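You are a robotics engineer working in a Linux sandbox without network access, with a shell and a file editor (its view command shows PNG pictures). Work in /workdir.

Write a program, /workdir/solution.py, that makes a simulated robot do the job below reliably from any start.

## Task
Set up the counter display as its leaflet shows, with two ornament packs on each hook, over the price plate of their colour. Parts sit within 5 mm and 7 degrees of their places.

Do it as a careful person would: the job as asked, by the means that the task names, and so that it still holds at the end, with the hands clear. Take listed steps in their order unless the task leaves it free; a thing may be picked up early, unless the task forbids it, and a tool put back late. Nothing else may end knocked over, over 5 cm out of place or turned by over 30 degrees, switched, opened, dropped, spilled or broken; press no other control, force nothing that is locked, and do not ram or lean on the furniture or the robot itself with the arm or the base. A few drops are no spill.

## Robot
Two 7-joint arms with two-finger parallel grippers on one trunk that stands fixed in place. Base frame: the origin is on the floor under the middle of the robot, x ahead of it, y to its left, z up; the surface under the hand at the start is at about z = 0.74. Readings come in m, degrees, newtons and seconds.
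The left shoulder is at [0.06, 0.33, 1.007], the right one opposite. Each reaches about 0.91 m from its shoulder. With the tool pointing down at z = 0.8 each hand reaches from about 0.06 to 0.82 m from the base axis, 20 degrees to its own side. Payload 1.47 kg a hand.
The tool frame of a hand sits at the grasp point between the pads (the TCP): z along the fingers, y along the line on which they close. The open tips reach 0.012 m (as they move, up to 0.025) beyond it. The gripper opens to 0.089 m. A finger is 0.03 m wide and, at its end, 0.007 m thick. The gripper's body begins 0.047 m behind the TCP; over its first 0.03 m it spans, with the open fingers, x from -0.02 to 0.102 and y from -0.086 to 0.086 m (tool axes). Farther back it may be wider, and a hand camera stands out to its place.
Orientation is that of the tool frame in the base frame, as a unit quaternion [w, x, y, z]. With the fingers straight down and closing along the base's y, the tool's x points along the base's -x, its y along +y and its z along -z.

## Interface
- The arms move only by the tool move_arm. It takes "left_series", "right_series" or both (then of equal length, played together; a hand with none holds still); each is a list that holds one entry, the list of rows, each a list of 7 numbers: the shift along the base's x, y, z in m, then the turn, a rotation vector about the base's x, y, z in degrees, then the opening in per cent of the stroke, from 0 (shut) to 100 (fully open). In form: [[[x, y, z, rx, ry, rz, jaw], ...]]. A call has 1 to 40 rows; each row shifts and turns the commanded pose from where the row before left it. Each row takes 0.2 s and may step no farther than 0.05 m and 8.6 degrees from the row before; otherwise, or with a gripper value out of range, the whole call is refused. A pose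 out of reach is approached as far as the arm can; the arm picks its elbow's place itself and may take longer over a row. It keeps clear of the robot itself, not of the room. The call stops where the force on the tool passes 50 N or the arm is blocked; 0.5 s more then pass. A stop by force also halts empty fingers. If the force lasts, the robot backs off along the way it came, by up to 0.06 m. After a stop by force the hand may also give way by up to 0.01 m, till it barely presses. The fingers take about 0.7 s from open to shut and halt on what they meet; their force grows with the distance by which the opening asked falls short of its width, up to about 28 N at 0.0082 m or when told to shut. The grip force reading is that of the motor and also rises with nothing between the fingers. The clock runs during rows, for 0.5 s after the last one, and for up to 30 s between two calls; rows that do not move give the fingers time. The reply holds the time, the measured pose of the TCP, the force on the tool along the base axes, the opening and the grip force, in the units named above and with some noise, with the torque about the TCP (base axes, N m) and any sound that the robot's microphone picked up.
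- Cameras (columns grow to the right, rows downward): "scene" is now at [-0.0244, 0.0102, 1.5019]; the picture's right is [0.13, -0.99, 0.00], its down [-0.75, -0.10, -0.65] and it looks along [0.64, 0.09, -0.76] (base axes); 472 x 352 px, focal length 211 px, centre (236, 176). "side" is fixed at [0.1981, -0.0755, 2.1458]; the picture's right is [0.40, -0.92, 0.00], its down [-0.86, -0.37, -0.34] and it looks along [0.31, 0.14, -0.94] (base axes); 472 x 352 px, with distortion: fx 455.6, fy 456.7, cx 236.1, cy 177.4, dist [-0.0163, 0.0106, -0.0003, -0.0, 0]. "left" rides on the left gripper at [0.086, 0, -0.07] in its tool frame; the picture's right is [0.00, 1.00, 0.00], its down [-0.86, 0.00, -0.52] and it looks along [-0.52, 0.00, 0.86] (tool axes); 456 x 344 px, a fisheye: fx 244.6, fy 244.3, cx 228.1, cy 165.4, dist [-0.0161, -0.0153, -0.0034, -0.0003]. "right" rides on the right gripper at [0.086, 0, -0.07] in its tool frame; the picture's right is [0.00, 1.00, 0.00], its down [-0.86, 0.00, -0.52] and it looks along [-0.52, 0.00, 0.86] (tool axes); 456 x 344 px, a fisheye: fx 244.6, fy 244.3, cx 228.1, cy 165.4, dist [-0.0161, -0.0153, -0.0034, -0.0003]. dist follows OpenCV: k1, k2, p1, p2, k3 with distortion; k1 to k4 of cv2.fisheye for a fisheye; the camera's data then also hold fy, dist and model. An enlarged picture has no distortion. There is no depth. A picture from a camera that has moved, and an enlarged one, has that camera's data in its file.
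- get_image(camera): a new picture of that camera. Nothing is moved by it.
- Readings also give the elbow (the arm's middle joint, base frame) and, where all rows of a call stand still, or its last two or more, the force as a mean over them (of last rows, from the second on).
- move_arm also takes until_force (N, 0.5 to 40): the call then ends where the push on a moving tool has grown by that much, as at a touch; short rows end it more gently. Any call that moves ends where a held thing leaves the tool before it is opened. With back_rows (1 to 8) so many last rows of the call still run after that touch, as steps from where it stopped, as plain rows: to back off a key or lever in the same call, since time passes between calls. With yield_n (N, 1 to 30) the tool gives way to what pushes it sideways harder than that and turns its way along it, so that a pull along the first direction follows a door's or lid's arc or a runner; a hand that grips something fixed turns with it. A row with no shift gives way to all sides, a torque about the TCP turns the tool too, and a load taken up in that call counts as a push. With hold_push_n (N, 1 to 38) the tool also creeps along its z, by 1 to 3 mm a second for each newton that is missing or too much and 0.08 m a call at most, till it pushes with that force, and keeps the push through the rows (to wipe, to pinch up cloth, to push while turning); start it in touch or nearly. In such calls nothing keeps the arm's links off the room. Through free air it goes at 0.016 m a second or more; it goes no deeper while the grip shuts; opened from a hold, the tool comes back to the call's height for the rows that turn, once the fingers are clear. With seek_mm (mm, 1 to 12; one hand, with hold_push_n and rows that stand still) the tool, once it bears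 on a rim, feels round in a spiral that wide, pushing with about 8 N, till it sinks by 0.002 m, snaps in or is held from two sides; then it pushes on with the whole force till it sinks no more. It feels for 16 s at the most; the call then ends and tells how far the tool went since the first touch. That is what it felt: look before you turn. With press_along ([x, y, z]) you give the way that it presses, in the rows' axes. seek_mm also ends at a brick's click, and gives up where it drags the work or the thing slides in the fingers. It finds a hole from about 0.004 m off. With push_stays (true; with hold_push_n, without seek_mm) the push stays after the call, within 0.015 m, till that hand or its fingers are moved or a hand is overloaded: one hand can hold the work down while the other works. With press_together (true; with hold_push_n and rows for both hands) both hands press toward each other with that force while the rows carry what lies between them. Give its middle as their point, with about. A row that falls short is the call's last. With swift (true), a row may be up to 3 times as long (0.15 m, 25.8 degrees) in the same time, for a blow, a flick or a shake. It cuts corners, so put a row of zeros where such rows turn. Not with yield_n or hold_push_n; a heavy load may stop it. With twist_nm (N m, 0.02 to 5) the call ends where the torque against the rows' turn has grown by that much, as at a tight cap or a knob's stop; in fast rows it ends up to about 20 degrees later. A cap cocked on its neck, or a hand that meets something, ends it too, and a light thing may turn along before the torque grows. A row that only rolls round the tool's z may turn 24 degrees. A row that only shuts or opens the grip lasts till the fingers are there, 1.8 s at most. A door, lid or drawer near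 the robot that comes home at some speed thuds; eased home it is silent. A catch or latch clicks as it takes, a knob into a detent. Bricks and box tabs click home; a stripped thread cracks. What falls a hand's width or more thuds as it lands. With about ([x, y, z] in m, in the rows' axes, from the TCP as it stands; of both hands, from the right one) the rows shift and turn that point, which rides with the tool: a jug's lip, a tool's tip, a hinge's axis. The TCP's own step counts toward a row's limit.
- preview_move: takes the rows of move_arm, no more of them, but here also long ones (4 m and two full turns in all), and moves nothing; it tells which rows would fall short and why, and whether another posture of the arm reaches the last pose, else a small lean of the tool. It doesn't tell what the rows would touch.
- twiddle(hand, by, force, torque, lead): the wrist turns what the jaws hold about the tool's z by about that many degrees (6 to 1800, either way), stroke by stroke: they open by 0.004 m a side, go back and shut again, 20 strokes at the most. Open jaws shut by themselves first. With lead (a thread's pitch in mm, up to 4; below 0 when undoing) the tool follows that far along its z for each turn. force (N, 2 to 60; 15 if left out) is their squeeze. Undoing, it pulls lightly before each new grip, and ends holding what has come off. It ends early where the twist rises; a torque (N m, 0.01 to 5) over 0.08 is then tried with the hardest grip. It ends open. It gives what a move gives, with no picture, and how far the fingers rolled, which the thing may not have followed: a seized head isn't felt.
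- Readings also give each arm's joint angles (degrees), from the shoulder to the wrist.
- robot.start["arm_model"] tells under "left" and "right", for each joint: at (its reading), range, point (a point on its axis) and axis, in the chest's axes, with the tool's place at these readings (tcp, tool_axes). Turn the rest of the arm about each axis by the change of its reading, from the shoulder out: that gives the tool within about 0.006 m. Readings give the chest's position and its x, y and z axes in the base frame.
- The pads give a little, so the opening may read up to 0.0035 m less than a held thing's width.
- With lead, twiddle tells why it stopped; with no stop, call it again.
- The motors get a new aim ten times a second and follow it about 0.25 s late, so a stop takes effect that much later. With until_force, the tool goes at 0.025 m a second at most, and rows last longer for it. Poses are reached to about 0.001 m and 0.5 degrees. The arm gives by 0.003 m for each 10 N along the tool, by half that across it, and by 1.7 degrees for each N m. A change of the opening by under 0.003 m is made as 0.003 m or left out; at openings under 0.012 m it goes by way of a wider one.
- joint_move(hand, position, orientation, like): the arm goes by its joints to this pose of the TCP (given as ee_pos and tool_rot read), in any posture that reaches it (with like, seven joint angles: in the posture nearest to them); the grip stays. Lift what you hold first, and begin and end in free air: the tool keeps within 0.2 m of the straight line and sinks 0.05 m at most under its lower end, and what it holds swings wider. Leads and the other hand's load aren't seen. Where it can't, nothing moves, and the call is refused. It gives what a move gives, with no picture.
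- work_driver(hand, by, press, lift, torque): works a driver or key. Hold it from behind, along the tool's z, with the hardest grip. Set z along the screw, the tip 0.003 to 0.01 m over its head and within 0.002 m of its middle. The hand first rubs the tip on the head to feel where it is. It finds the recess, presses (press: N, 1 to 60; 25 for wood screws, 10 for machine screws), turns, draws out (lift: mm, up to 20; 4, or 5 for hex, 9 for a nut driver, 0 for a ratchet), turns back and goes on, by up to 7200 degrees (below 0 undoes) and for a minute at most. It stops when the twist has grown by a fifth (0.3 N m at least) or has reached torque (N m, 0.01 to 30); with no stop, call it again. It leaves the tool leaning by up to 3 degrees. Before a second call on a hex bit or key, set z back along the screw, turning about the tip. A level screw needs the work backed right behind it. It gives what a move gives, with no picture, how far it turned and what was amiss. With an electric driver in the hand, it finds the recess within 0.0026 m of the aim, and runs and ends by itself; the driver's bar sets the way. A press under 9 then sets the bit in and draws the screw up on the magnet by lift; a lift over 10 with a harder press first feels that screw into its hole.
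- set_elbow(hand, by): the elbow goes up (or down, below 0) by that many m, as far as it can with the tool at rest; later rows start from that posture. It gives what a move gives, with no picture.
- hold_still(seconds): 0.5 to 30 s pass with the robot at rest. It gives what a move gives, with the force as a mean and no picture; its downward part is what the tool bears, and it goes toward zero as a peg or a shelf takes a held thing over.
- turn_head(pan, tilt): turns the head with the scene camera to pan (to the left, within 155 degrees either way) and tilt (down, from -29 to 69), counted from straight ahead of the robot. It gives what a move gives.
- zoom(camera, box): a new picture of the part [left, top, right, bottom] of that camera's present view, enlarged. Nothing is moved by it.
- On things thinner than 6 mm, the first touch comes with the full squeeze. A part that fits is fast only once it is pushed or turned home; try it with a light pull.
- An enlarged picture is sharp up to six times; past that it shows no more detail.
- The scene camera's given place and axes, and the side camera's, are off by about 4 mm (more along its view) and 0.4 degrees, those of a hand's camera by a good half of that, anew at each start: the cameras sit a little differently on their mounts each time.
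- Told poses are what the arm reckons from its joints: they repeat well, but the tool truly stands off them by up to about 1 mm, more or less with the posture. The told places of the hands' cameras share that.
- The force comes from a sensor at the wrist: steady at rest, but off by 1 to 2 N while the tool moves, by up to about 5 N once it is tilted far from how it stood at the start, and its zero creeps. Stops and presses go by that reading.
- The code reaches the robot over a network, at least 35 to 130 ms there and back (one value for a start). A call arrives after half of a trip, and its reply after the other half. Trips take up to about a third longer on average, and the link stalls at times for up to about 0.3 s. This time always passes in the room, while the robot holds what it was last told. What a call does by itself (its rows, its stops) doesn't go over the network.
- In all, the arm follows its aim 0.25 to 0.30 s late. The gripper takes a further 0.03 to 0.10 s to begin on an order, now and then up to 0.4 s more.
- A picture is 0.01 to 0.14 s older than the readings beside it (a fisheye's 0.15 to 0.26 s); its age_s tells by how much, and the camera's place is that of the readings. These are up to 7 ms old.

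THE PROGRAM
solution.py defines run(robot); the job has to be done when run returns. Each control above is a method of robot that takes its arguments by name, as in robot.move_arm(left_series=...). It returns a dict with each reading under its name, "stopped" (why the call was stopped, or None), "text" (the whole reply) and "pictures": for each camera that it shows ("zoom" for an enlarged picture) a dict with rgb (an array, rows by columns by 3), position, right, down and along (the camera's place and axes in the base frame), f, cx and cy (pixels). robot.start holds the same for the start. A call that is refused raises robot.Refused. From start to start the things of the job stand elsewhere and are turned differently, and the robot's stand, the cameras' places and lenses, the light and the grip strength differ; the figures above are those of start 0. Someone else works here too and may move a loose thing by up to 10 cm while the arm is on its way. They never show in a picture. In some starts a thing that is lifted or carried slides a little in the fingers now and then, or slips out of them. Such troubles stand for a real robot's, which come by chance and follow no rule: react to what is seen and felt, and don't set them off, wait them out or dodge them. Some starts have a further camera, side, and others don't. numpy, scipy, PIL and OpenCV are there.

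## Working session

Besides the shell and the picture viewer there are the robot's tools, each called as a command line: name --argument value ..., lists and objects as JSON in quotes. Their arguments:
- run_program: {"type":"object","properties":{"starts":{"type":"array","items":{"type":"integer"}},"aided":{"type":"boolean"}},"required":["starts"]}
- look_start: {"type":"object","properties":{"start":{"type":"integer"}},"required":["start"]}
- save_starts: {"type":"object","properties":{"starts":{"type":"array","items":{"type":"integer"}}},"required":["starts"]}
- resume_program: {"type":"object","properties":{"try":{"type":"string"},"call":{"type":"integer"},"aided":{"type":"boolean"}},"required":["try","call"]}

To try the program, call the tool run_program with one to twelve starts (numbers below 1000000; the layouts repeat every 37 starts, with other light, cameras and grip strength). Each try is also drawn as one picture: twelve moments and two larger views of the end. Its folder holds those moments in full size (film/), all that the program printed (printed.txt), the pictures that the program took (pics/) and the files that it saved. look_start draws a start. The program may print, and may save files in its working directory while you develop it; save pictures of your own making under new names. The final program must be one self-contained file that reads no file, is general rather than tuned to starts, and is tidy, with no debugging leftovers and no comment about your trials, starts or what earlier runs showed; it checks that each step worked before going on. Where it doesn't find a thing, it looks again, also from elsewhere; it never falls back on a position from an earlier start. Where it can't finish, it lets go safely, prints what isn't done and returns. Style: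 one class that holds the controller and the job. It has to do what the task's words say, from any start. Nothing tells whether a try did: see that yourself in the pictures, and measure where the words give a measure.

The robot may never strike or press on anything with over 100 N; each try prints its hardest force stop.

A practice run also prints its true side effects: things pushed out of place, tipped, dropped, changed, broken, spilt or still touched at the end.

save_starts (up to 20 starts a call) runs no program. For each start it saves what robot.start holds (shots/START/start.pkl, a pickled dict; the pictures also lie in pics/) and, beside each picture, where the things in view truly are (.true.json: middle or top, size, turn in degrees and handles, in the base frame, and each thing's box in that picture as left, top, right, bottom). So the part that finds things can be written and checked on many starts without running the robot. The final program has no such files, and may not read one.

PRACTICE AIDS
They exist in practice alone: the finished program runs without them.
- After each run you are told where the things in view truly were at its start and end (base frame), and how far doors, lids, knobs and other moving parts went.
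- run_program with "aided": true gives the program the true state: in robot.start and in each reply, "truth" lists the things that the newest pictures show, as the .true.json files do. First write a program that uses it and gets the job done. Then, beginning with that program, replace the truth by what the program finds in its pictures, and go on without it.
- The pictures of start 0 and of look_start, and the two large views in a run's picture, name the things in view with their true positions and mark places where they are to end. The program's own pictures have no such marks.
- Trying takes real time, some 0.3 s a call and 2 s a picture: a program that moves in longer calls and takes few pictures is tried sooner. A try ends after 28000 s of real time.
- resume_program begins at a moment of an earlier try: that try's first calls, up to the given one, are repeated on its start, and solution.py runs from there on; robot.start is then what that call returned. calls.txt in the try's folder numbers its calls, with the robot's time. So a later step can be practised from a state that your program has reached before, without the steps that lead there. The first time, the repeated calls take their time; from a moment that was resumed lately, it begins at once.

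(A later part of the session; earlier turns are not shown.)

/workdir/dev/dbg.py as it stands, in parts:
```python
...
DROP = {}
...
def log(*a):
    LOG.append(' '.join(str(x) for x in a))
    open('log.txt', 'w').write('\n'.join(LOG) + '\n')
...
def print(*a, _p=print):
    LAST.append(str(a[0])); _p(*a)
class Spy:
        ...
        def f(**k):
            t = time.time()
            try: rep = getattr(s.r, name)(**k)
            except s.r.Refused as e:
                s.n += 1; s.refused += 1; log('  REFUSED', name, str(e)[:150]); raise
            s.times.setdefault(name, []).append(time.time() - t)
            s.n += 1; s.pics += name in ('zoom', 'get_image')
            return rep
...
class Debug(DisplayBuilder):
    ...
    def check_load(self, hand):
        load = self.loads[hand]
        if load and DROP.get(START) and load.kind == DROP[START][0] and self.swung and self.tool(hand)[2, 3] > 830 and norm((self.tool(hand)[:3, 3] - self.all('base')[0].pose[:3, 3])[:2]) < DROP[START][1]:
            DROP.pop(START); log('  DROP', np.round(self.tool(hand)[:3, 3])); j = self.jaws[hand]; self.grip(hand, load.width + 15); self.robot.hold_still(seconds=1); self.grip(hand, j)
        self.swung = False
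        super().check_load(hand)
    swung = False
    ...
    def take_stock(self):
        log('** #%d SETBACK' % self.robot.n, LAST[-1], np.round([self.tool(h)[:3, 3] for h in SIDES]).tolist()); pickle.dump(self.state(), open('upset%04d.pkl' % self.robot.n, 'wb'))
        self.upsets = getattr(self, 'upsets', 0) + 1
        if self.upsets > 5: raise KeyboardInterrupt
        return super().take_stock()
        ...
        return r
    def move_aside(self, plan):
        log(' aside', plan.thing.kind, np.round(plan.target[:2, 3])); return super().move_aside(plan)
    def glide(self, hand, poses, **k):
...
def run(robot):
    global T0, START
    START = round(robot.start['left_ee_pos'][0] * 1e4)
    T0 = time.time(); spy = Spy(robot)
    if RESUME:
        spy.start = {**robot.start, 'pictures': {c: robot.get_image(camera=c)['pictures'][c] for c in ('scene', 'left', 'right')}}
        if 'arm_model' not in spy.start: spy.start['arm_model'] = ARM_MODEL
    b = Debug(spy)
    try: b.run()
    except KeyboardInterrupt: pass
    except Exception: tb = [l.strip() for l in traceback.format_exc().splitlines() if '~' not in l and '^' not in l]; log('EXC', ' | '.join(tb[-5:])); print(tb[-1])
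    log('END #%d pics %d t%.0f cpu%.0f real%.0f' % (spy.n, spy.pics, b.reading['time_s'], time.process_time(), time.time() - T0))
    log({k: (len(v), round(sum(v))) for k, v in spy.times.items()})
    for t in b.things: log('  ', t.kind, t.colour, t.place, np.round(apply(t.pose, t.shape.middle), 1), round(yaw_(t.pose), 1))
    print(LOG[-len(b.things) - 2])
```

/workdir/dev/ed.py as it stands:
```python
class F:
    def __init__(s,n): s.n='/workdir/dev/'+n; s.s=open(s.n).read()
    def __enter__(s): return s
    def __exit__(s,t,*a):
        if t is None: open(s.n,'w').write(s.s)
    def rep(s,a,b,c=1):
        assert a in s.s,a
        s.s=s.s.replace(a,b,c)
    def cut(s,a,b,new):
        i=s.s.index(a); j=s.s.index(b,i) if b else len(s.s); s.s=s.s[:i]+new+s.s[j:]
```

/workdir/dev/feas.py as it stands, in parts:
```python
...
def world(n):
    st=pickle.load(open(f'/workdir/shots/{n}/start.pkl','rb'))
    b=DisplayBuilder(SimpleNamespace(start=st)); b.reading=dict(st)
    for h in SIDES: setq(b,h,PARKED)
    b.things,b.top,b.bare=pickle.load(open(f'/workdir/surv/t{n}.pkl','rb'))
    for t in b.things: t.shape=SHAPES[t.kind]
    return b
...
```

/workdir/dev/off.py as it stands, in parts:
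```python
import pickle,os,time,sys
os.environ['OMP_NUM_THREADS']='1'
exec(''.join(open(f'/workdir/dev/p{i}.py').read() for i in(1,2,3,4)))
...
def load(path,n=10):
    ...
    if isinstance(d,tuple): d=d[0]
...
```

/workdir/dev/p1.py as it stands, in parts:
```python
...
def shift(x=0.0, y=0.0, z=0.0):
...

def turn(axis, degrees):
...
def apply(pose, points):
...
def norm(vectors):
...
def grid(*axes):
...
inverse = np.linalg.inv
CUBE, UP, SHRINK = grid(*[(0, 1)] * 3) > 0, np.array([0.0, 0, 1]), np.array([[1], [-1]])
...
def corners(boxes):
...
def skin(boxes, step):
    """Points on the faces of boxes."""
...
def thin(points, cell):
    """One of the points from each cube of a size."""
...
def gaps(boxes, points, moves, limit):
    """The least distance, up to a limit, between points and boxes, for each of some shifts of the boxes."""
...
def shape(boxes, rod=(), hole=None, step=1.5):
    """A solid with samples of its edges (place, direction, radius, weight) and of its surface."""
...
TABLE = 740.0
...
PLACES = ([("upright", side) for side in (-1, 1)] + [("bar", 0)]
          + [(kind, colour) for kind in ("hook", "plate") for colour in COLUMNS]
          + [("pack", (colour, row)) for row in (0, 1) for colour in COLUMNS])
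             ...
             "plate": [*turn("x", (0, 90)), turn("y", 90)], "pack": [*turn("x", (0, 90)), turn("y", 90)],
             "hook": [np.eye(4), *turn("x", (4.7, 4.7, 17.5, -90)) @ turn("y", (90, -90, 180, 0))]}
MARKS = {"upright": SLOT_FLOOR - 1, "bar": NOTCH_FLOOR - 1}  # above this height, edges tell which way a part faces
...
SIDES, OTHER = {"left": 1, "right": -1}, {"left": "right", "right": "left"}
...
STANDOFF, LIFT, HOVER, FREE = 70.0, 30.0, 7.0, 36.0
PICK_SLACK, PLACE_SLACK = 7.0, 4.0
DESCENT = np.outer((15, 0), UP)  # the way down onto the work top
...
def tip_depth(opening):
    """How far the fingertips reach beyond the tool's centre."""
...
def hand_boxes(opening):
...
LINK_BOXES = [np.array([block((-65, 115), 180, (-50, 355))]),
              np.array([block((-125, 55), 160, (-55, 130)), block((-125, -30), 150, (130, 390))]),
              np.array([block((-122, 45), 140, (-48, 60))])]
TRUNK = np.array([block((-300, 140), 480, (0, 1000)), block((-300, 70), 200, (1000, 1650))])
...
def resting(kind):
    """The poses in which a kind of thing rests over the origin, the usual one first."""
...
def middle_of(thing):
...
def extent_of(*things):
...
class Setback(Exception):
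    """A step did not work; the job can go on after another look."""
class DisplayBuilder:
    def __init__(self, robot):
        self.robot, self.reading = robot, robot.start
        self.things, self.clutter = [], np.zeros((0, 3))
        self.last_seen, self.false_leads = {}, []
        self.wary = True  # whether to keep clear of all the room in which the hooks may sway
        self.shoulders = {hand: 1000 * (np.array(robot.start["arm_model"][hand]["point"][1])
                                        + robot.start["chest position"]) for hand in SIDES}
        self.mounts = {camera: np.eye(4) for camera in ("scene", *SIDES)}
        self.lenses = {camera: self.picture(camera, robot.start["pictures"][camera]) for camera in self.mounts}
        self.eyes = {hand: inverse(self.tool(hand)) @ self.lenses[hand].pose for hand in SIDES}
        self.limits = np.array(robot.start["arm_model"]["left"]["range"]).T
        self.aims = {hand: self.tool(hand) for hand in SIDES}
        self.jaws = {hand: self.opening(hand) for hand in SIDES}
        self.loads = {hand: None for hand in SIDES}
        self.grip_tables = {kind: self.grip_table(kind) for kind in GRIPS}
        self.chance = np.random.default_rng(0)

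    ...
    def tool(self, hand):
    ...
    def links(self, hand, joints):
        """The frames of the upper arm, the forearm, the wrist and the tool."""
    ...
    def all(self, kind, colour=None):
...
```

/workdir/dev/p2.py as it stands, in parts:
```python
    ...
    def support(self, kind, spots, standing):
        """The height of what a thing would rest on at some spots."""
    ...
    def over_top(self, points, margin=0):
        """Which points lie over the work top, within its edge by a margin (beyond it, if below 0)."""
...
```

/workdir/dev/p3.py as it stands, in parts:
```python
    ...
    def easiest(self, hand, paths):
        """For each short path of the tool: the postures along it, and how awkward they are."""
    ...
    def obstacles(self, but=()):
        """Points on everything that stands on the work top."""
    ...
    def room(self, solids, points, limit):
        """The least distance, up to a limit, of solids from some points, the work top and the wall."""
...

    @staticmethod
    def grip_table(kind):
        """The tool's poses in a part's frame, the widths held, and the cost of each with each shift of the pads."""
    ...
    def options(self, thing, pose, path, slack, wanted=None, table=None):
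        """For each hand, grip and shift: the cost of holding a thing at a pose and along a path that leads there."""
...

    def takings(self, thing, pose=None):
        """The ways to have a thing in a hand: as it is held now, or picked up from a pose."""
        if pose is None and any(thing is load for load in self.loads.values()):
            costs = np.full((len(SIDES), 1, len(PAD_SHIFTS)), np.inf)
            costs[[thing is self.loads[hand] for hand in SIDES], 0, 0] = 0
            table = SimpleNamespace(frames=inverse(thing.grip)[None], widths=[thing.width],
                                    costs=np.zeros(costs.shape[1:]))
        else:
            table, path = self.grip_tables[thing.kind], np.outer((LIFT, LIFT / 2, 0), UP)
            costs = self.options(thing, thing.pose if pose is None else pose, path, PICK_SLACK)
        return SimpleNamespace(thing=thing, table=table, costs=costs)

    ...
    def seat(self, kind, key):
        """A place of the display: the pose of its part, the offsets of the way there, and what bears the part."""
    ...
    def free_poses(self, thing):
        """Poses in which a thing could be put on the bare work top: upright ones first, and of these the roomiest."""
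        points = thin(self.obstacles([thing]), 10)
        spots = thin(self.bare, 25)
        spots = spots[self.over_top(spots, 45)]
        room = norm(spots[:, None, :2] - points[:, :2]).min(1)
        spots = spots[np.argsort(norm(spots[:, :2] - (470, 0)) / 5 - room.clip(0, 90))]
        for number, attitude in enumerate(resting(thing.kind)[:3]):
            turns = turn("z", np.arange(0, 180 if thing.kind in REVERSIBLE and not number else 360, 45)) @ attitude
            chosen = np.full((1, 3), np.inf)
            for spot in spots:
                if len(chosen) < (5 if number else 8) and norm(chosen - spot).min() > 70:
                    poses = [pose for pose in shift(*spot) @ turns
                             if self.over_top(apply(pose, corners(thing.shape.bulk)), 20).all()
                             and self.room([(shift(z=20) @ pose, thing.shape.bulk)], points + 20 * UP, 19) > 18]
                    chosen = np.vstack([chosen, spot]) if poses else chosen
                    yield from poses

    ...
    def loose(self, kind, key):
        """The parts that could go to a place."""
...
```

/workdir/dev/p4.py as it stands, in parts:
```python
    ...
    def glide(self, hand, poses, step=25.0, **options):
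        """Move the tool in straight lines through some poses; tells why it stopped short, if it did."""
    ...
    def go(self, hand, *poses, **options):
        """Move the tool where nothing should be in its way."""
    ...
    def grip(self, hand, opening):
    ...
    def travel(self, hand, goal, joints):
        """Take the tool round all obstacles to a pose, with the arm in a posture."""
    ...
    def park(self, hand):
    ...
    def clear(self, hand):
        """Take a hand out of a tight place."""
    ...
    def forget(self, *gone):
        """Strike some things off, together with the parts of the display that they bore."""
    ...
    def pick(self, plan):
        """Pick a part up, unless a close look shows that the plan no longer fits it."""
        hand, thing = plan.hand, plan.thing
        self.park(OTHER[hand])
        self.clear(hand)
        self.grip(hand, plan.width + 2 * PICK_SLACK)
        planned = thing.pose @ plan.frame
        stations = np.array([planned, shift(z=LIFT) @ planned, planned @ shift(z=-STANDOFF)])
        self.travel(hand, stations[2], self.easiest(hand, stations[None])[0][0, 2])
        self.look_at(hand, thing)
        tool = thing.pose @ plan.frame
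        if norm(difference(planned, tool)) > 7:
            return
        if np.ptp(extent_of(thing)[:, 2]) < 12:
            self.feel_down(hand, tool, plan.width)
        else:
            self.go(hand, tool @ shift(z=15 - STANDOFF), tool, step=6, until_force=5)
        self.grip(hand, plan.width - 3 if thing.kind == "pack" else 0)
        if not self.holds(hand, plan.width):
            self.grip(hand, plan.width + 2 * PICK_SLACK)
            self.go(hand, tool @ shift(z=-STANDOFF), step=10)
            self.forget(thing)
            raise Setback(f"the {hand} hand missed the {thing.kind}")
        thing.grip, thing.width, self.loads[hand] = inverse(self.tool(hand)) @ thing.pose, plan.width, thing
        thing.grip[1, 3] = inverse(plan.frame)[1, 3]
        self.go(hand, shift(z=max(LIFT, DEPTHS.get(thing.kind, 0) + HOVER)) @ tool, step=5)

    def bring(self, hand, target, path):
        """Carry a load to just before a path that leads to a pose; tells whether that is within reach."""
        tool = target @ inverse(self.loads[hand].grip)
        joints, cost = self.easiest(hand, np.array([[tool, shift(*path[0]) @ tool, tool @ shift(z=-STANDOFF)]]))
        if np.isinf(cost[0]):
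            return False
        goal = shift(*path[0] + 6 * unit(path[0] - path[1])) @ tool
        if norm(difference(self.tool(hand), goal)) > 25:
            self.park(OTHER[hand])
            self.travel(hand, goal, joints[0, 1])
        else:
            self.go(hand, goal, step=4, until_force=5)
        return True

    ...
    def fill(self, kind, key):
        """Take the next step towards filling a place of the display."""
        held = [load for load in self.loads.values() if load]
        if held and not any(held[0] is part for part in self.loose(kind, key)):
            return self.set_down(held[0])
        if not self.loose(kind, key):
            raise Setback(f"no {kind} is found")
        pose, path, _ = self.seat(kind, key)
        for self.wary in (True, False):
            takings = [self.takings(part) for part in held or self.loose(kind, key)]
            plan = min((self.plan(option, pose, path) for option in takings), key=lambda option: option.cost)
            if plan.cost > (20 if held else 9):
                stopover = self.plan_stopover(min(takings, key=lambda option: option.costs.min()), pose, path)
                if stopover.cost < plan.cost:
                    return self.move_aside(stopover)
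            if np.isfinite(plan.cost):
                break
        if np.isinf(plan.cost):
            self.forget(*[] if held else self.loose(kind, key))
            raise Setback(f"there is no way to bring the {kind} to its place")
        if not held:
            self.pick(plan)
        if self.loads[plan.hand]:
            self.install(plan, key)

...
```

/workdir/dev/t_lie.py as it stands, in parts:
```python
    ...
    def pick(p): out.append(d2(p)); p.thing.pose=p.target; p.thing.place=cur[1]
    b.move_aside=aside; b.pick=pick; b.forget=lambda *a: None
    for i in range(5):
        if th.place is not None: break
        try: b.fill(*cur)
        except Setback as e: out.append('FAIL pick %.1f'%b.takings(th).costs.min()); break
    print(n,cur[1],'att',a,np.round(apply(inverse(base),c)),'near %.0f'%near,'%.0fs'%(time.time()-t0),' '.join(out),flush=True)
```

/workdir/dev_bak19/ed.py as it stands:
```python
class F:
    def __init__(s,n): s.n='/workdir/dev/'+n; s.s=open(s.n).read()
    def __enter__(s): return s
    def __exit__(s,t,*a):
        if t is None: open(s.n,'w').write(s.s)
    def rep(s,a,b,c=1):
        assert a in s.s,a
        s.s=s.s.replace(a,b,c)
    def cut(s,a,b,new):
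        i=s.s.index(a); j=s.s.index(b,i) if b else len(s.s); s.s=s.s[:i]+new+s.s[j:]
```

```bash
cd /workdir/dev; python3 - <<'E'
from ed import F
with F('p1.py') as f:
    f.rep('''        self.wary = True  # whether to keep clear of all the room in which the hooks may sway
''','''        self.wary = True  # whether to leave the hooks their room to sway, and the fingers ample slack
''')
    f.rep('''             "hook": [np.eye(4), *turn("x", (4.7, 4.7, 17.5, -90)) @ turn("y", (90, -90, 180, 0))]}''',
          '''             "hook": [np.eye(4), *turn("x", (4.7, 4.7, -90, 17.5)) @ turn("y", (90, -90, 0, 180))]}''')
    f.rep('PICK_SLACK, PLACE_SLACK = 7.0, 4.0','PICK_SLACK, LEAST_SLACK, PLACE_SLACK = 7.0, 3.0, 4.0')
with F('p3.py') as f:
    f.rep('''            costs = self.options(thing, thing.pose if pose is None else pose, path, PICK_SLACK)
''','''            costs = self.options(thing, thing.pose if pose is None else pose, path, self.slack())
''')
    f.rep('''    def takings(self, thing, pose=None):''','''    def slack(self):
        """How far the fingers open beyond each side of a part that they are to take."""
        return PICK_SLACK if self.wary else LEAST_SLACK

    def takings(self, thing, pose=None):''')
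    f.rep('enumerate(resting(thing.kind)[:3])','enumerate(resting(thing.kind))')
    f.rep('''    @staticmethod
    def colour_for''','''    def escapes(self, thing):
        """Shifts that slide a hemmed-in thing to where it can be picked up, the best first."""
        points, middle, found = self.obstacles([thing]), middle_of(thing), []
        points = apply(inverse(thing.pose), points[points[:, 2] > extent_of(thing)[:, 2].min() + 2.5])
        for way in turn("z", np.arange(0, 360, 22.5))[:, :3, 0]:
            moves = np.outer(np.arange(10, 190, 10), way)
            free = (gaps(thing.shape.bulk, points, moves @ thing.pose[:3, :3], 3) > 2) & self.over_top(middle + moves, 45)
            for move in moves[free.cumprod() > 0][2::3]:
                rise = np.diff(self.support(thing.kind, np.array([middle, middle + move]), False))
                cost = self.takings(thing, shift(*move + rise * UP) @ thing.pose).costs.min()
                if np.isfinite(cost):
                    found.append((cost + norm(move) / 20, move))
                    break
        return [move for _, move in sorted(found, key=lambda entry: entry[0])]

    def plan_drag(self, thing):
        """A way to draw a hemmed-in thing out with a fingertip on it, if there is one."""
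        azimuth, tilt, roll = grid(np.arange(0, 360, 30), (0, 20, 35, 50, 62), np.arange(0, 360, 90)).T
        tools = turn("z", azimuth) @ turn("y", 180 + tilt) @ turn("z", roll)
        tips = np.c_[-np.sign(tools[:, 2, :2].round(3)) * (16, 7.5), np.full(len(tools), tip_depth(0))]
        body = apply(thing.pose, corners(thing.shape.boxes[:1]))
        tools = shift(*body.mean(0)[:2], body[:, 2].max()) @ tools @ shift(*-tips.T)
        points = np.vstack([thin(self.obstacles([thing]), 5), skin(TRUNK, 50)])
        for move, hand in product(self.escapes(thing), sorted(SIDES, key=lambda hand: -SIDES[hand] * body[0, 1])):
            paths = shift(*np.linspace(0, move, 7).T) @ tools[:, None]
            paths = np.concatenate([paths[:, [0, -1]] @ shift(z=-STANDOFF), paths], 1)
            joints, costs = self.easiest(hand, paths)
            for k in np.argsort(costs + tilt / 20)[:np.isfinite(costs).sum()]:
                if all(self.room([(frames[3], hand_boxes(0)), *zip(frames[1:3], LINK_BOXES[1:])], points, 4) > 3
                       for frames in zip(*self.links(hand, joints[k]))):
                    return SimpleNamespace(thing=thing, hand=hand, tool=tools[k], joints=joints[k, 0], move=move)

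    @staticmethod
    def colour_for''')
with F('p4.py') as f:
    f.rep('self.grip(hand, plan.width + 2 * PICK_SLACK)','self.grip(hand, plan.width + 2 * self.slack())',5)
    f.rep('''    def bring(self, hand, target, path):''','''    def drag(self, plan):
        """Draw a thing along its support with the shut fingers."""
        hand = plan.hand
        self.park(OTHER[hand])
        self.clear(hand)
        self.grip(hand, 0)
        self.travel(hand, plan.tool @ shift(z=-STANDOFF), plan.joints)
        self.go(hand, shift(z=5) @ plan.tool, step=6, until_force=5)
        self.glide(hand, [shift(z=-3) @ plan.tool], step=1, until_force=2)
        self.glide(hand, [shift(*plan.move) @ self.tool(hand)], step=4, hold_push_n=4, press_along=[0, 0, -1])
        plan.thing.pose, self.aims[hand] = shift(*plan.move) @ plan.thing.pose, self.tool(hand)
        above = shift(z=5) @ self.tool(hand)
        self.go(hand, above, above @ shift(z=-STANDOFF), step=6, until_force=8)

    def bring(self, hand, target, path):''')
    f.rep('''            self.forget(*[] if held else self.loose(kind, key))
            raise Setback(f"there is no way to bring the {kind} to its place")
''','''            for part in () if held else self.loose(kind, key):
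                plan = self.plan_drag(part)
                if plan:
                    self.drag(plan)
                self.forget(part)
            raise Setback(f"the {kind} could not be brought to its place from where it was")
''')
E
python3 - <<'E'
s=open('/workdir/dev/t_lie.py').read()
s=s.replace("b.move_aside=aside; b.pick=pick; b.forget=lambda *a: None","""def drag(p):
        out.append('DRAG %s%s t%.0f'%(p.hand[0],np.round(p.move@base[:3,:3]),np.degrees(np.arccos(-p.tool[2,2])))); m=middle_of(th)
        th.pose=shift(*p.move+UP*np.diff(b.support(kind,np.array([m,m+p.move]),False)))@th.pose
    b.move_aside=aside; b.pick=pick; b.forget=lambda *a: None; b.drag=drag""")
s=s.replace("except Setback as e: out.append(","except Setback as e:\n            if out and out[-1].startswith('DRAG') and not out[-1].endswith('.'): out[-1]+='.'; continue\n            out.append(").replace("range(5)","range(7)")
open('/workdir/dev/t_lie.py','w').write(s)
E
(timeout 560 python3 t_lie.py hook 1 20 > /tmp/f1.txt 2>&1 &); timeout 560 python3 t_lie.py plate 1 20 > /tmp/f2.txt 2>&1; cat /tmp/f1.txt /tmp/f2.txt | sed 's/  */ /g'
```

```text
17 red att 4 [-89. -37. 12.] near 2 118s DRAG l[25. 17. 0.] t35. DRAG l[29. 6. 0.] t35. DRAG l[29. -6. 0.] t20. DRAG l[29. 6. 0.] t20. DRAG l[29. -6. 0.] t20. DRAG r[29. 6. 0.] t20. DRAG r[29. 6. 0.] t20.
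35 blue att 2 [-184. -170. 0.] near 60 1s ASIDE l12/60 c11(30) up[0. 0. 1.] l12/45 c5(45)
33 blue att 3 [-91. -85. 0.] near 11 18s DRAG l[-27. -13. 0.] t0. ASIDE l16/60 c11(30) up[0. 0. 1.] l12/15 c3(15)
9 blue att 3 [-332. 86. 0.] near 10 2s ASIDE l16/60 c10(30) up[0. 0. 1.] l12/15 c3(15)
26 red att 4 [41. 32. 12.] near 9 174s DRAG r[ 21. -22. 0.] t35. DRAG r[ 21. -22. 0.] t35. DRAG r[ 28. -12. 0.] t20. DRAG r[-28. 12. 0.] t20. DRAG r[ 28. -12. 0.] t20. DRAG r[-28. 12. 0.] t20. DRAG r[ 28. -12. 0.] t20.
16 red att 4 [-203. -76. 13.] near 24 162s DRAG l[-18. 24. 0.] t0. DRAG l[-8. 29. 0.] t0. DRAG l[-8. 29. 0.] t0. DRAG l[ 8. -29. 0.] t0. DRAG l[-8. 29. 0.] t0. DRAG l[ 8. -29. 0.] t0. DRAG l[-8. 29. 0.] t0.
2 green att 4 [20. 64. 12.] near 47 44s DRAG r[-1. 30. 0.] t50. FAIL pick 1.4
17 red att 2 [-122. -27. 12.] near 10 0s l4/60 c7(30)
35 green att 1 [-121. -194. 0.] near 61 21s l46/60 c31(30)
26 blue att 1 [-108. 95. 0.] near 3 42s ASIDE r46/30 c63(30) up[0. 1. 0.] l46/60 c31(30)
35 green att 2 [-182. -100. 0.] near 7 0s r4/30 c4(60)
24 red att 2 [-82. -21. 12.] near 20 32s ASIDE r4/75 c11(75) up[-1. 0. 0.] l4/60 c4(30)
27 red att 2 [-1. 15. 12.] near 51 13s ASIDE r4/75 c10(75) up[-1. 0. 0.] l4/60 c4(30)
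11 red att 2 [-81. -0. 12.] near 26 14s ASIDE r4/75 c15(75) up[-1. 0. 0.] ASIDE l4/60 c8(30) up[0. 0. 1.] l46/30 c5(30)
10 blue att 1 [-217. -73. 0.] near 4 41s ASIDE r46/0 c49(0) up[0. 1. 0.] ASIDE l46/45 c38(45) up[0. 0. 1.] r4/30 c3(30)
25 green att 2 [-234. -77. 13.] near 59 0s l4/30 c4(60)
7 green att 1 [-185. -76. 0.] near 14 20s r46/45 c39(45)
9 red att 2 [-130. -116. 0.] near 37 0s l4/60 c4(30)
20 green att 1 [-207. -26. 0.] near 3 99s DRAG l[ 18. -24. 0.] t20. ASIDE l46/0 c47(0) up[0. 1. 0.] ASIDE r46/45 c38(45) up[0. 0. 1.] r4/30 c3(30)
17 red att 2 [-88. 53. 12.] near 21 26s ASIDE l4/30 c10(60) up[0. 0. 1.] l4/60 c4(60)
16 red att 1 [ -43. -120. 0.] near 29 43s ASIDE r46/0 c37(0) up[0. 1. 0.] l46/60 c31(30)
33 red att 1 [-67. 8. 12.] near 22 115s DRAG l[-27. -13. 0.] t50. ASIDE r46/45 c63(45) up[0. 1. 0.] r46/60 c31(30)
```

```bash
cd /workdir/dev; cat > t_att.py <<'E'
exec(open('/workdir/dev/feas.py').read().split("if __name__")[0])
kind=sys.argv[1]
b=world(0); th=b.all(kind)[0]; b.things=[th]+b.all('leaflet'); tab=b.grip_tables[kind]
for b.wary in (True,False):
  F=[]
  for a,att in enumerate(resting(kind)):
    c=np.min([b.takings(th,shift(450,0,TABLE)@turn('z',y)@att).costs for y in range(0,360,45)],0).min(0); F.append(c)
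    print(b.wary,a,np.round(att[2,:3],2),[(int(tab.widths[r]),int(r//2%24*15),int(c[r].min())) for r in range(0,len(c),2) if np.isfinite(c[r:r+2]).any() for r in [r+c[r:r+2].min(1).argmin()]] if b.wary and kind=='hook' else '')
  print(np.array([[np.min(x+y) for x in F] for y in F]))
E
python3 t_att.py hook; for k in plate pack upright bar; do python3 t_att.py $k; done
```

```text
True 0 [0. 0. 1.] [(12, 120, 1), (12, 135, 1), (12, 150, 1), (12, 165, 1), (12, 180, 1), (12, 195, 1), (12, 210, 1), (12, 225, 1), (12, 240, 1), (16, 105, 4), (16, 120, 1), (16, 135, 1), (16, 150, 1), (16, 165, 1), (16, 180, 1), (16, 195, 1), (16, 210, 1), (16, 225, 1), (16, 240, 1), (16, 255, 4)]
True 1 [-1.    0.08  0.  ] [(12, 30, 2), (12, 45, 2), (12, 60, 2), (12, 75, 1), (12, 90, 1), (12, 105, 1), (12, 120, 2), (12, 135, 3), (12, 150, 3)]
True 2 [1.   0.08 0.  ] [(12, 210, 3), (12, 225, 3), (12, 240, 2), (12, 255, 1), (12, 270, 1), (12, 285, 1), (12, 300, 2), (12, 315, 2), (12, 330, 2)]
True 3 [ 0. -1.  0.] [(16, 30, 3), (16, 45, 4), (16, 90, 2), (16, 105, 1), (16, 120, 3), (16, 135, 4), (16, 150, 6)]
True 4 [-0.    0.3  -0.95] [(16, 0, 1), (16, 15, 1), (16, 30, 1), (16, 45, 2), (16, 285, 2), (16, 300, 1), (16, 315, 1), (16, 330, 1), (16, 345, 1)]
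[[2.35 5.82 5.82 6.6   inf]
 [5.82 2.66  inf  inf  inf]
 [5.82  inf 2.66  inf  inf]
 [6.6   inf  inf 3.89  inf]
 [ inf  inf  inf  inf 2.27]]
False 0 [0. 0. 1.] 
False 1 [-1.    0.08  0.  ] 
False 2 [1.   0.08 0.  ] 
False 3 [ 0. -1.  0.] 
False 4 [-0.    0.3  -0.95] 
[[2.35 5.75 5.75 6.6   inf]
 [5.75 2.66  inf  inf  inf]
 [5.75  inf 2.66  inf  inf]
 [6.6   inf  inf 3.89  inf]
 [ inf  inf  inf  inf 2.27]]
True 0 [0. 0. 1.] 
True 1 [0. 1. 0.] 
True 2 [-1.  0.  0.] 
[[ 1.88 34.81  2.43]
 [34.81  6.27   inf]
 [ 2.43   inf  1.66]]
False 0 [0. 0. 1.] 
False 1 [0. 1. 0.] 
False 2 [-1.  0.  0.] 
[[ 1.86 34.81  2.42]
 [34.81  6.27   inf]
 [ 2.42   inf  1.66]]
True 0 [0. 0. 1.] 
True 1 [0. 1. 0.] 
True 2 [-1.  0.  0.] 
[[1.84 3.7  3.05]
 [3.7  2.6   inf]
 [3.05  inf 2.65]]
False 0 [0. 0. 1.] 
False 1 [0. 1. 0.] 
False 2 [-1.  0.  0.] 
[[1.89 3.7  3.05]
 [3.7  2.6   inf]
 [3.05  inf 2.65]]
True 0 [0. 0. 1.] 
True 1 [0. 1. 0.] 
[[1.74 2.87]
 [2.87 2.27]]
False 0 [0. 0. 1.] 
False 1 [0. 1. 0.] 
[[1.74 2.87]
 [2.87 2.27]]
True 0 [0. 0. 1.] 
True 1 [0. 1. 0.] 
[[2.43  inf]
 [ inf 4.86]]
False 0 [0. 0. 1.] 
False 1 [0. 1. 0.] 
[[2.43  inf]
 [ inf 4.86]]
```

```bash
cd /workdir/dev; python3 - <<'E'
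from ed import F
with F('p1.py') as f:
    f.rep('''             "hook": [np.eye(4), *turn("x", (4.7, 4.7, -90, 17.5)) @ turn("y", (90, -90, 0, 180))]}''',
          '''             "hook": [np.eye(4), *turn("x", (4.7, 4.7, -90, -120, 17.5)) @ turn("y", (90, -90, 0, 0, 180))]}''')
E
python3 t_att.py hook | cut -c1-200 | head -12; (timeout 500 python3 t_lie.py bar 1 8 > /tmp/f1.txt 2>&1; timeout 200 python3 t_lie.py upright 1 12 >> /tmp/f1.txt 2>&1 &) & timeout 500 python3 t_lie.py pack 1 24 > /tmp/f2.txt 2>&1; cat /tmp/f1.txt /tmp/f2.txt | sed 's/  */ /g'
```

```text
True 0 [0. 0. 1.] [(12, 120, 1), (12, 135, 1), (12, 150, 1), (12, 165, 1), (12, 180, 1), (12, 195, 1), (12, 210, 1), (12, 225, 1), (12, 240, 1), (16, 105, 4), (16, 120, 1), (16, 135, 1), (16, 150, 1),
True 1 [-1.    0.08  0.  ] [(12, 30, 2), (12, 45, 2), (12, 60, 2), (12, 75, 1), (12, 90, 1), (12, 105, 1), (12, 120, 2), (12, 135, 3), (12, 150, 3)]
True 2 [1.   0.08 0.  ] [(12, 210, 3), (12, 225, 3), (12, 240, 2), (12, 255, 1), (12, 270, 1), (12, 285, 1), (12, 300, 2), (12, 315, 2), (12, 330, 2)]
True 3 [ 0. -1.  0.] [(16, 30, 3), (16, 45, 4), (16, 90, 2), (16, 105, 1), (16, 120, 3), (16, 135, 4), (16, 150, 6)]
True 4 [ 0.   -0.87 -0.5 ] [(16, 0, 2), (16, 15, 1), (16, 30, 1), (16, 45, 1), (16, 105, 2), (16, 120, 4)]
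True 5 [-0.    0.3  -0.95] [(16, 0, 1), (16, 15, 1), (16, 30, 1), (16, 45, 2), (16, 285, 2), (16, 300, 1), (16, 315, 1), (16, 330, 1), (16, 345, 1)]
[[2.35 5.82 5.82 6.6   inf  inf]
 [5.82 2.66  inf  inf  inf  inf]
 [5.82  inf 2.66  inf  inf  inf]
 [6.6   inf  inf 3.89 4.55  inf]
 [ inf  inf  inf 4.55 2.88 4.12]
 [ inf  inf  inf  inf 4.12 2.27]]
17 0 att 1 [28. 64. 12.] near 10 1s r22/90 c6(0)
18 0 att 1 [91. -3. 12.] near 14 1s r22/90 c6(0)
2 0 att 1 [ 3. 35. 12.] near 16 1s r22/90 c6(0)
22 0 att 1 [ 66. -104. 0.] near 4 0s r22/90 c5(0)
17 0 att 1 [-2. 61. 12.] near 20 0s l22/90 c6(0)
11 0 att 1 [-65. -4. 12.] near 8 0s l22/90 c5(0)
10 0 att 1 [-5. 34. 12.] near 15 78s DRAG r[28. 11. 0.] t0. DRAG r[ 28. -11. 0.] t0. DRAG r[ 11. -28. 0.] t0. r22/90 c23(30)
20 0 att 1 [ 46. -160. 0.] near 4 0s l22/90 c6(0)
17 1 att 1 [-50. -0. 12.] near 7 6s ASIDE l20/90 c6(0) up[0. 0. 1.] r20/0 c2(0)
36 -1 att 1 [-276. 133. 0.] near 25 29s DRAG l[ 2. -30. 0.] t20. ASIDE l20/75 c6(15) up[0. 0. 1.] l20/0 c2(0)
32 -1 att 1 [-76. 45. 12.] near 27 1s ASIDE l20/90 c5(0) up[0. 0. 1.] l20/0 c2(0)
12 1 att 1 [-73. 63. 12.] near 28 0s l20/60 c4(30)
2 1 att 1 [174. 56. 0.] near 16 0s r20/60 c7(30)
17 -1 att 1 [-185. -50. 13.] near 5 1s ASIDE r20/75 c6(15) up[0. 0. 1.] r20/45 c2(45)
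17 -1 att 1 [-108. -2. 12.] near 5 4s ASIDE l20/75 c12(15) up[0. 0. 1.] ASIDE r20/15 c5(15) up[0. 0. 1.] l20/45 c3(45)
12 1 att 1 [-28. 33. 12.] near 33 13s ASIDE l20/15 c9(15) up[0. 1. 0.] r20/60 c6(30)
26 1 att 1 [100. 3. 12.] near 14 0s r20/75 c8(15)
34 -1 att 1 [-234. -28. 0.] near 4 1s ASIDE l20/75 c5(15) up[0. 0. 1.] l20/0 c2(0)
14 1 att 1 [ 7. 131. 0.] near 54 0s l20/75 c5(15)
18 -1 att 1 [-170. 119. 0.] near 6 1s ASIDE l20/75 c6(15) up[0. 0. 1.] l20/30 c2(30)
17 ('blue', 1) att 2 [ 7. 116. 0.] near 4 21s DRAG r[17. 25. 0.] t50. ASIDE r18/15 c13(15) up[-1. 0. 0.] ASIDE r18/45 c8(45) up[0. 0. 1.] l44/0 c3(0)
35 ('red', 1) att 1 [ 62. -21. 12.] near 6 17s FAIL pick inf
4 ('green', 1) att 2 [164. -94. 0.] near 15 2s ASIDE r18/75 c8(15) up[0. 0. 1.] r44/0 c3(0)
35 ('green', 0) att 2 [260. 28. 0.] near 13 6s ASIDE r18/0 c11(0) up[-1. 0. 0.] ASIDE l18/60 c5(30) up[0. 0. 1.] r44/0 c2(0)
24 ('blue', 1) att 2 [175. -32. 0.] near 5 2s ASIDE r18/75 c9(15) up[0. 0. 1.] l44/15 c4(15)
27 ('red', 0) att 2 [102. 61. 12.] near 3 13s FAIL pick inf
17 ('green', 1) att 1 [190. 22. 0.] near 12 0s r44/75 c4(15)
24 ('red', 1) att 2 [ 24. -26. 12.] near 4 22s DRAG r[90. -2. 0.] t50. ASIDE r18/15 c13(15) up[-1. 0. 0.] ASIDE l18/60 c7(30) up[0. 0. 1.] r44/15 c4(15)
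20 ('green', 0) att 2 [246. 17. 0.] near 53 1s ASIDE r18/60 c7(30) up[0. 0. 1.] r44/0 c2(0)
0 ('blue', 0) att 2 [79. 34. 12.] near 8 35s DRAG r[ 10. -28. 0.] t62. ASIDE r18/45 c14(45) up[-1. 0. 0.] ASIDE r18/45 c6(45) up[0. 0. 1.] l44/0 c2(0)
5 ('red', 0) att 1 [28. 0. 12.] near 19 15s FAIL pick inf
2 ('blue', 0) att 1 [-84. 29. 12.] near 5 24s DRAG l[ 56. -21. 0.] t62. ASIDE l44/60 c12(60) up[0. 1. 0.] r44/90 c4(0)
15 ('red', 0) att 1 [ 91. -99. 0.] near 12 6s l44/90 c6(0)
11 ('blue', 1) att 1 [37. -9. 12.] near 13 42s DRAG r[-30. -4. 0.] t50. DRAG r[-30. -4. 0.] t62. ASIDE l44/30 c11(30) up[0. 1. 0.] l44/75 c4(15)
16 ('green', 1) att 1 [353. -34. 0.] near 99 0s r44/75 c4(15)
9 ('green', 1) att 2 [27. 50. 12.] near 25 22s FAIL pick inf
13 ('red', 0) att 1 [ 220. -138. 0.] near 40 0s r44/75 c9(15)
20 ('blue', 1) att 1 [-21. 64. 12.] near 30 18s FAIL pick inf
1 ('green', 0) att 2 [ 49. -29. 12.] near 7 23s DRAG r[60. 3. 0.] t35. ASIDE r18/45 c14(45) up[-1. 0. 0.] ASIDE r18/60 c7(30) up[0. 0. 1.] r44/15 c2(15)
25 ('green', 0) att 1 [184. 32. 0.] near 6 0s r44/90 c4(0)
33 ('red', 1) att 1 [ 3. 25. 12.] near 43 13s FAIL pick inf
33 ('red', 0) att 2 [87. 34. 12.] near 16 2s ASIDE l18/30 c9(60) up[0. 0. 1.] l44/15 c2(15)
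12 ('green', 0) att 2 [290. 84. 0.] near 73 1s ASIDE r18/60 c8(30) up[0. 0. 1.] r44/15 c3(15)
21 ('green', 1) att 2 [-119. -3. 12.] near 5 22s DRAG r[-60. 3. 0.] t35. ASIDE r18/60 c19(60) up[-1. 0. 0.] ASIDE r18/75 c9(15) up[0. 0. 1.] l44/0 c3(0)
```

```bash
cd /workdir/dev; cat > t_drag.py <<'E'
exec(open('/workdir/dev/feas.py').read().split("if __name__")[0])
cases=[(35,'pack',('red',1),1,(62,-21)),(27,'pack',('red',0),2,(95,40)),(5,'pack',('red',0),1,(28,0)),(9,'pack',('green',1),2,(27,45)),(20,'pack',('blue',1),1,(-21,55)),(33,'pack',('red',1),1,(3,15)),(7,'plate','red',1,(0,0)),(12,'plate','green',1,(40,-10))]
for n,kind,key,a,xy in cases[int(sys.argv[1])::2]:
    b=world(n); t0=time.time(); idx=PLACES.index((kind,key))
    for k,ky in PLACES[:idx]:
        t=b.loose(k,ky)[0]; t.pose=b.seat(k,ky)[0]; t.place=ky
    th=b.loose(kind,key)[0]; base=b.all('base')[0].pose; b.wary=False
    th.pose=base@shift(*xy,12)@turn('z',80)@resting(kind)[a]
    es=b.escapes(th); b.escapes=lambda t:es
    p=b.plan_drag(th)
    print(n,key,a,xy,'yaw',round(np.degrees(np.arctan2(base[1,0],base[0,0]))),np.round(base[:2,3]),[np.round(e@base[:3,:3])[:2].tolist() for e in es],p and (p.hand,np.round(p.move@base[:3,:3]),np.round(p.tool[:3,2]@base[:3,:3],2)),'%.0fs'%(time.time()-t0),flush=True)
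E
sed -i 's/(0, 20, 35, 50, 62), np.arange(0, 360, 90)/(0, 20, 35, 50, 60, 70, 78), np.arange(0, 360, 90)/; s/azimuth, tilt, roll = grid(np.arange(0, 360, 30)/azimuth, tilt, roll = grid(np.arange(0, 360, 15)/' p3.py; (python3 t_drag.py 0 > /tmp/f1.txt &) ; python3 t_drag.py 1; sleep 15; cat /tmp/f1.txt
```

```text
27 ('red', 0) 2 (95, 40) yaw -96 [602. -60.] [[3.0, -30.0], [-19.0, -23.0], [-9.0, -29.0], [-26.0, -14.0], [-30.0, -3.0]] ('right', array([  3., -30.,   0.]), array([ 0.38,  0.86, -0.34])) 2s
9 ('green', 1) 2 (27, 45) yaw -93 [626. 126.] [[-26.0, 54.0], [-67.0, 60.0], [-5.0, 90.0], [26.0, -54.0], [30.0, 85.0], [67.0, -60.0], [80.0, 89.0], [162.0, 77.0], [-141.0, 50.0], [-162.0, -77.0]] None 25s
33 ('red', 1) 1 (3, 15) yaw -93 [648. 104.] [[113.0, -40.0]] None 5s
12 green 1 (40, -10) yaw -79 [672. -23.] [[34.0, -50.0], [6.0, -29.0], [50.0, -33.0]] ('right', array([  6., -29.,   0.]), array([-0.05,  0.76, -0.64])) 11s
35 ('red', 1) 1 (62, -21) yaw -96 [689. -19.] [[60.0, 6.0]] ('right', array([60.,  6.,  0.]), array([ 0.31,  0.7 , -0.64])) 4s
5 ('red', 0) 1 (28, 0) yaw -112 [685.  -9.] [[59.0, 138.0], [1.0, 150.0]] None 6s
20 ('blue', 1) 1 (-21, 55) yaw -83 [675. -20.] [[131.0, -74.0]] None 6s
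7 red 1 (0, 0) yaw -89 [511. -86.] [[-2.0, -120.0], [-55.0, 140.0], [-60.0, -138.0], [180.0, -3.0], [2.0, 120.0], [42.0, -43.0], [22.0, -56.0], [129.0, 125.0], [-104.0, 108.0]] ('right', array([180.,  -3.,   0.]), array([ 0.21,  0.74, -0.64])) 19s
```

```bash
cd /workdir/dev; python3 - <<'E'
from ed import F
with F('dbg.py') as f:
    f.cut('''        if load and DROP.get(START)''','''        self.swung = False
        super().check_load''','''        todo = DROP.get(START, {})
        if load and load.kind in todo and self.swung and self.tool(hand)[2, 3] > 790 and norm((self.tool(hand)[:3, 3] - self.all('base')[0].pose[:3, 3])[:2]) < todo[load.kind]:
            todo.pop(load.kind); log('  DROP', np.round(self.tool(hand)[:3, 3])); j = self.jaws[hand]; self.grip(hand, load.width + 15); self.robot.hold_still(seconds=1); self.grip(hand, j)
''')
    f.rep("if self.upsets > 5:","if self.upsets > 6 + 2 * DROPS:")
    f.rep("    T0 = time.time(); spy","    global DROPS; DROPS = len(DROP.get(START, ()))\n    T0 = time.time(); spy")
    f.rep('''    def move_aside(self, plan):
        log(' aside', plan.thing.kind, np.round(plan.target[:2, 3]));''','''    def drag(self, plan):
        log(' DRAG', plan.hand, plan.thing.kind, np.round(middle_of(plan.thing)), np.round(plan.move), np.round(plan.tool[:3, 2], 2)); return super().drag(plan)
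    def move_aside(self, plan):
        log(' aside', plan.thing.kind, np.round(plan.target[:2, 3]), 'up', np.round(plan.target[2, :3], 1));''')
E
cat mk.py; cat > mkdrop.py <<'E'
import pickle,sys
D=eval(sys.argv[1])
out={round(pickle.load(open(f'/workdir/shots/{n}/start.pkl','rb'))['left_ee_pos'][0]*1e4):v for n,v in D.items()}
assert len(out)==len(D)
open('/workdir/dev/drop.txt','w').write('DROP = %r\n'%out); print(out)
E
python3 mkdrop.py "{2:{'plate':260,'pack':260},7:{'hook':260,'upright':260,'bar':250}}"; python3 mk.py extra=drop.txt; python3 -m py_compile ../solution.py && echo ok
```

```text
import sys,zlib,base64
a=dict(x.split('=',1) for x in sys.argv[1:] if '=' in x)
s=''.join(open(f'/workdir/dev/p{i}.py').read() for i in(1,2,3,4))
if 'final' not in sys.argv:
    s+=open('/workdir/dev/dbg.py').read()
    r=a.get('resume')
    s+='VERBOSE=%s\nSTOP=%s\nRESUME=%r\nRESUME_AT=%s\n'%(a.get('v','0'),a.get('stop','None'),r and base64.b64encode(zlib.compress(open(r,'rb').read())),r and int(r[-8:-4]))
    if r: s+='ARM_MODEL=%r\n'%__import__('pickle').load(open('/workdir/dev/arm_model.pkl','rb'))
    if 'extra' in a: s+=open(a['extra']).read()
open('/workdir/solution.py','w').write(s); compile(s,'s','exec'); print(len(s.splitlines()),'lines')
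{4378: {'plate': 260, 'pack': 260}, 4464: {'hook': 260, 'upright': 260, 'bar': 250}}
2060 lines
ok
```

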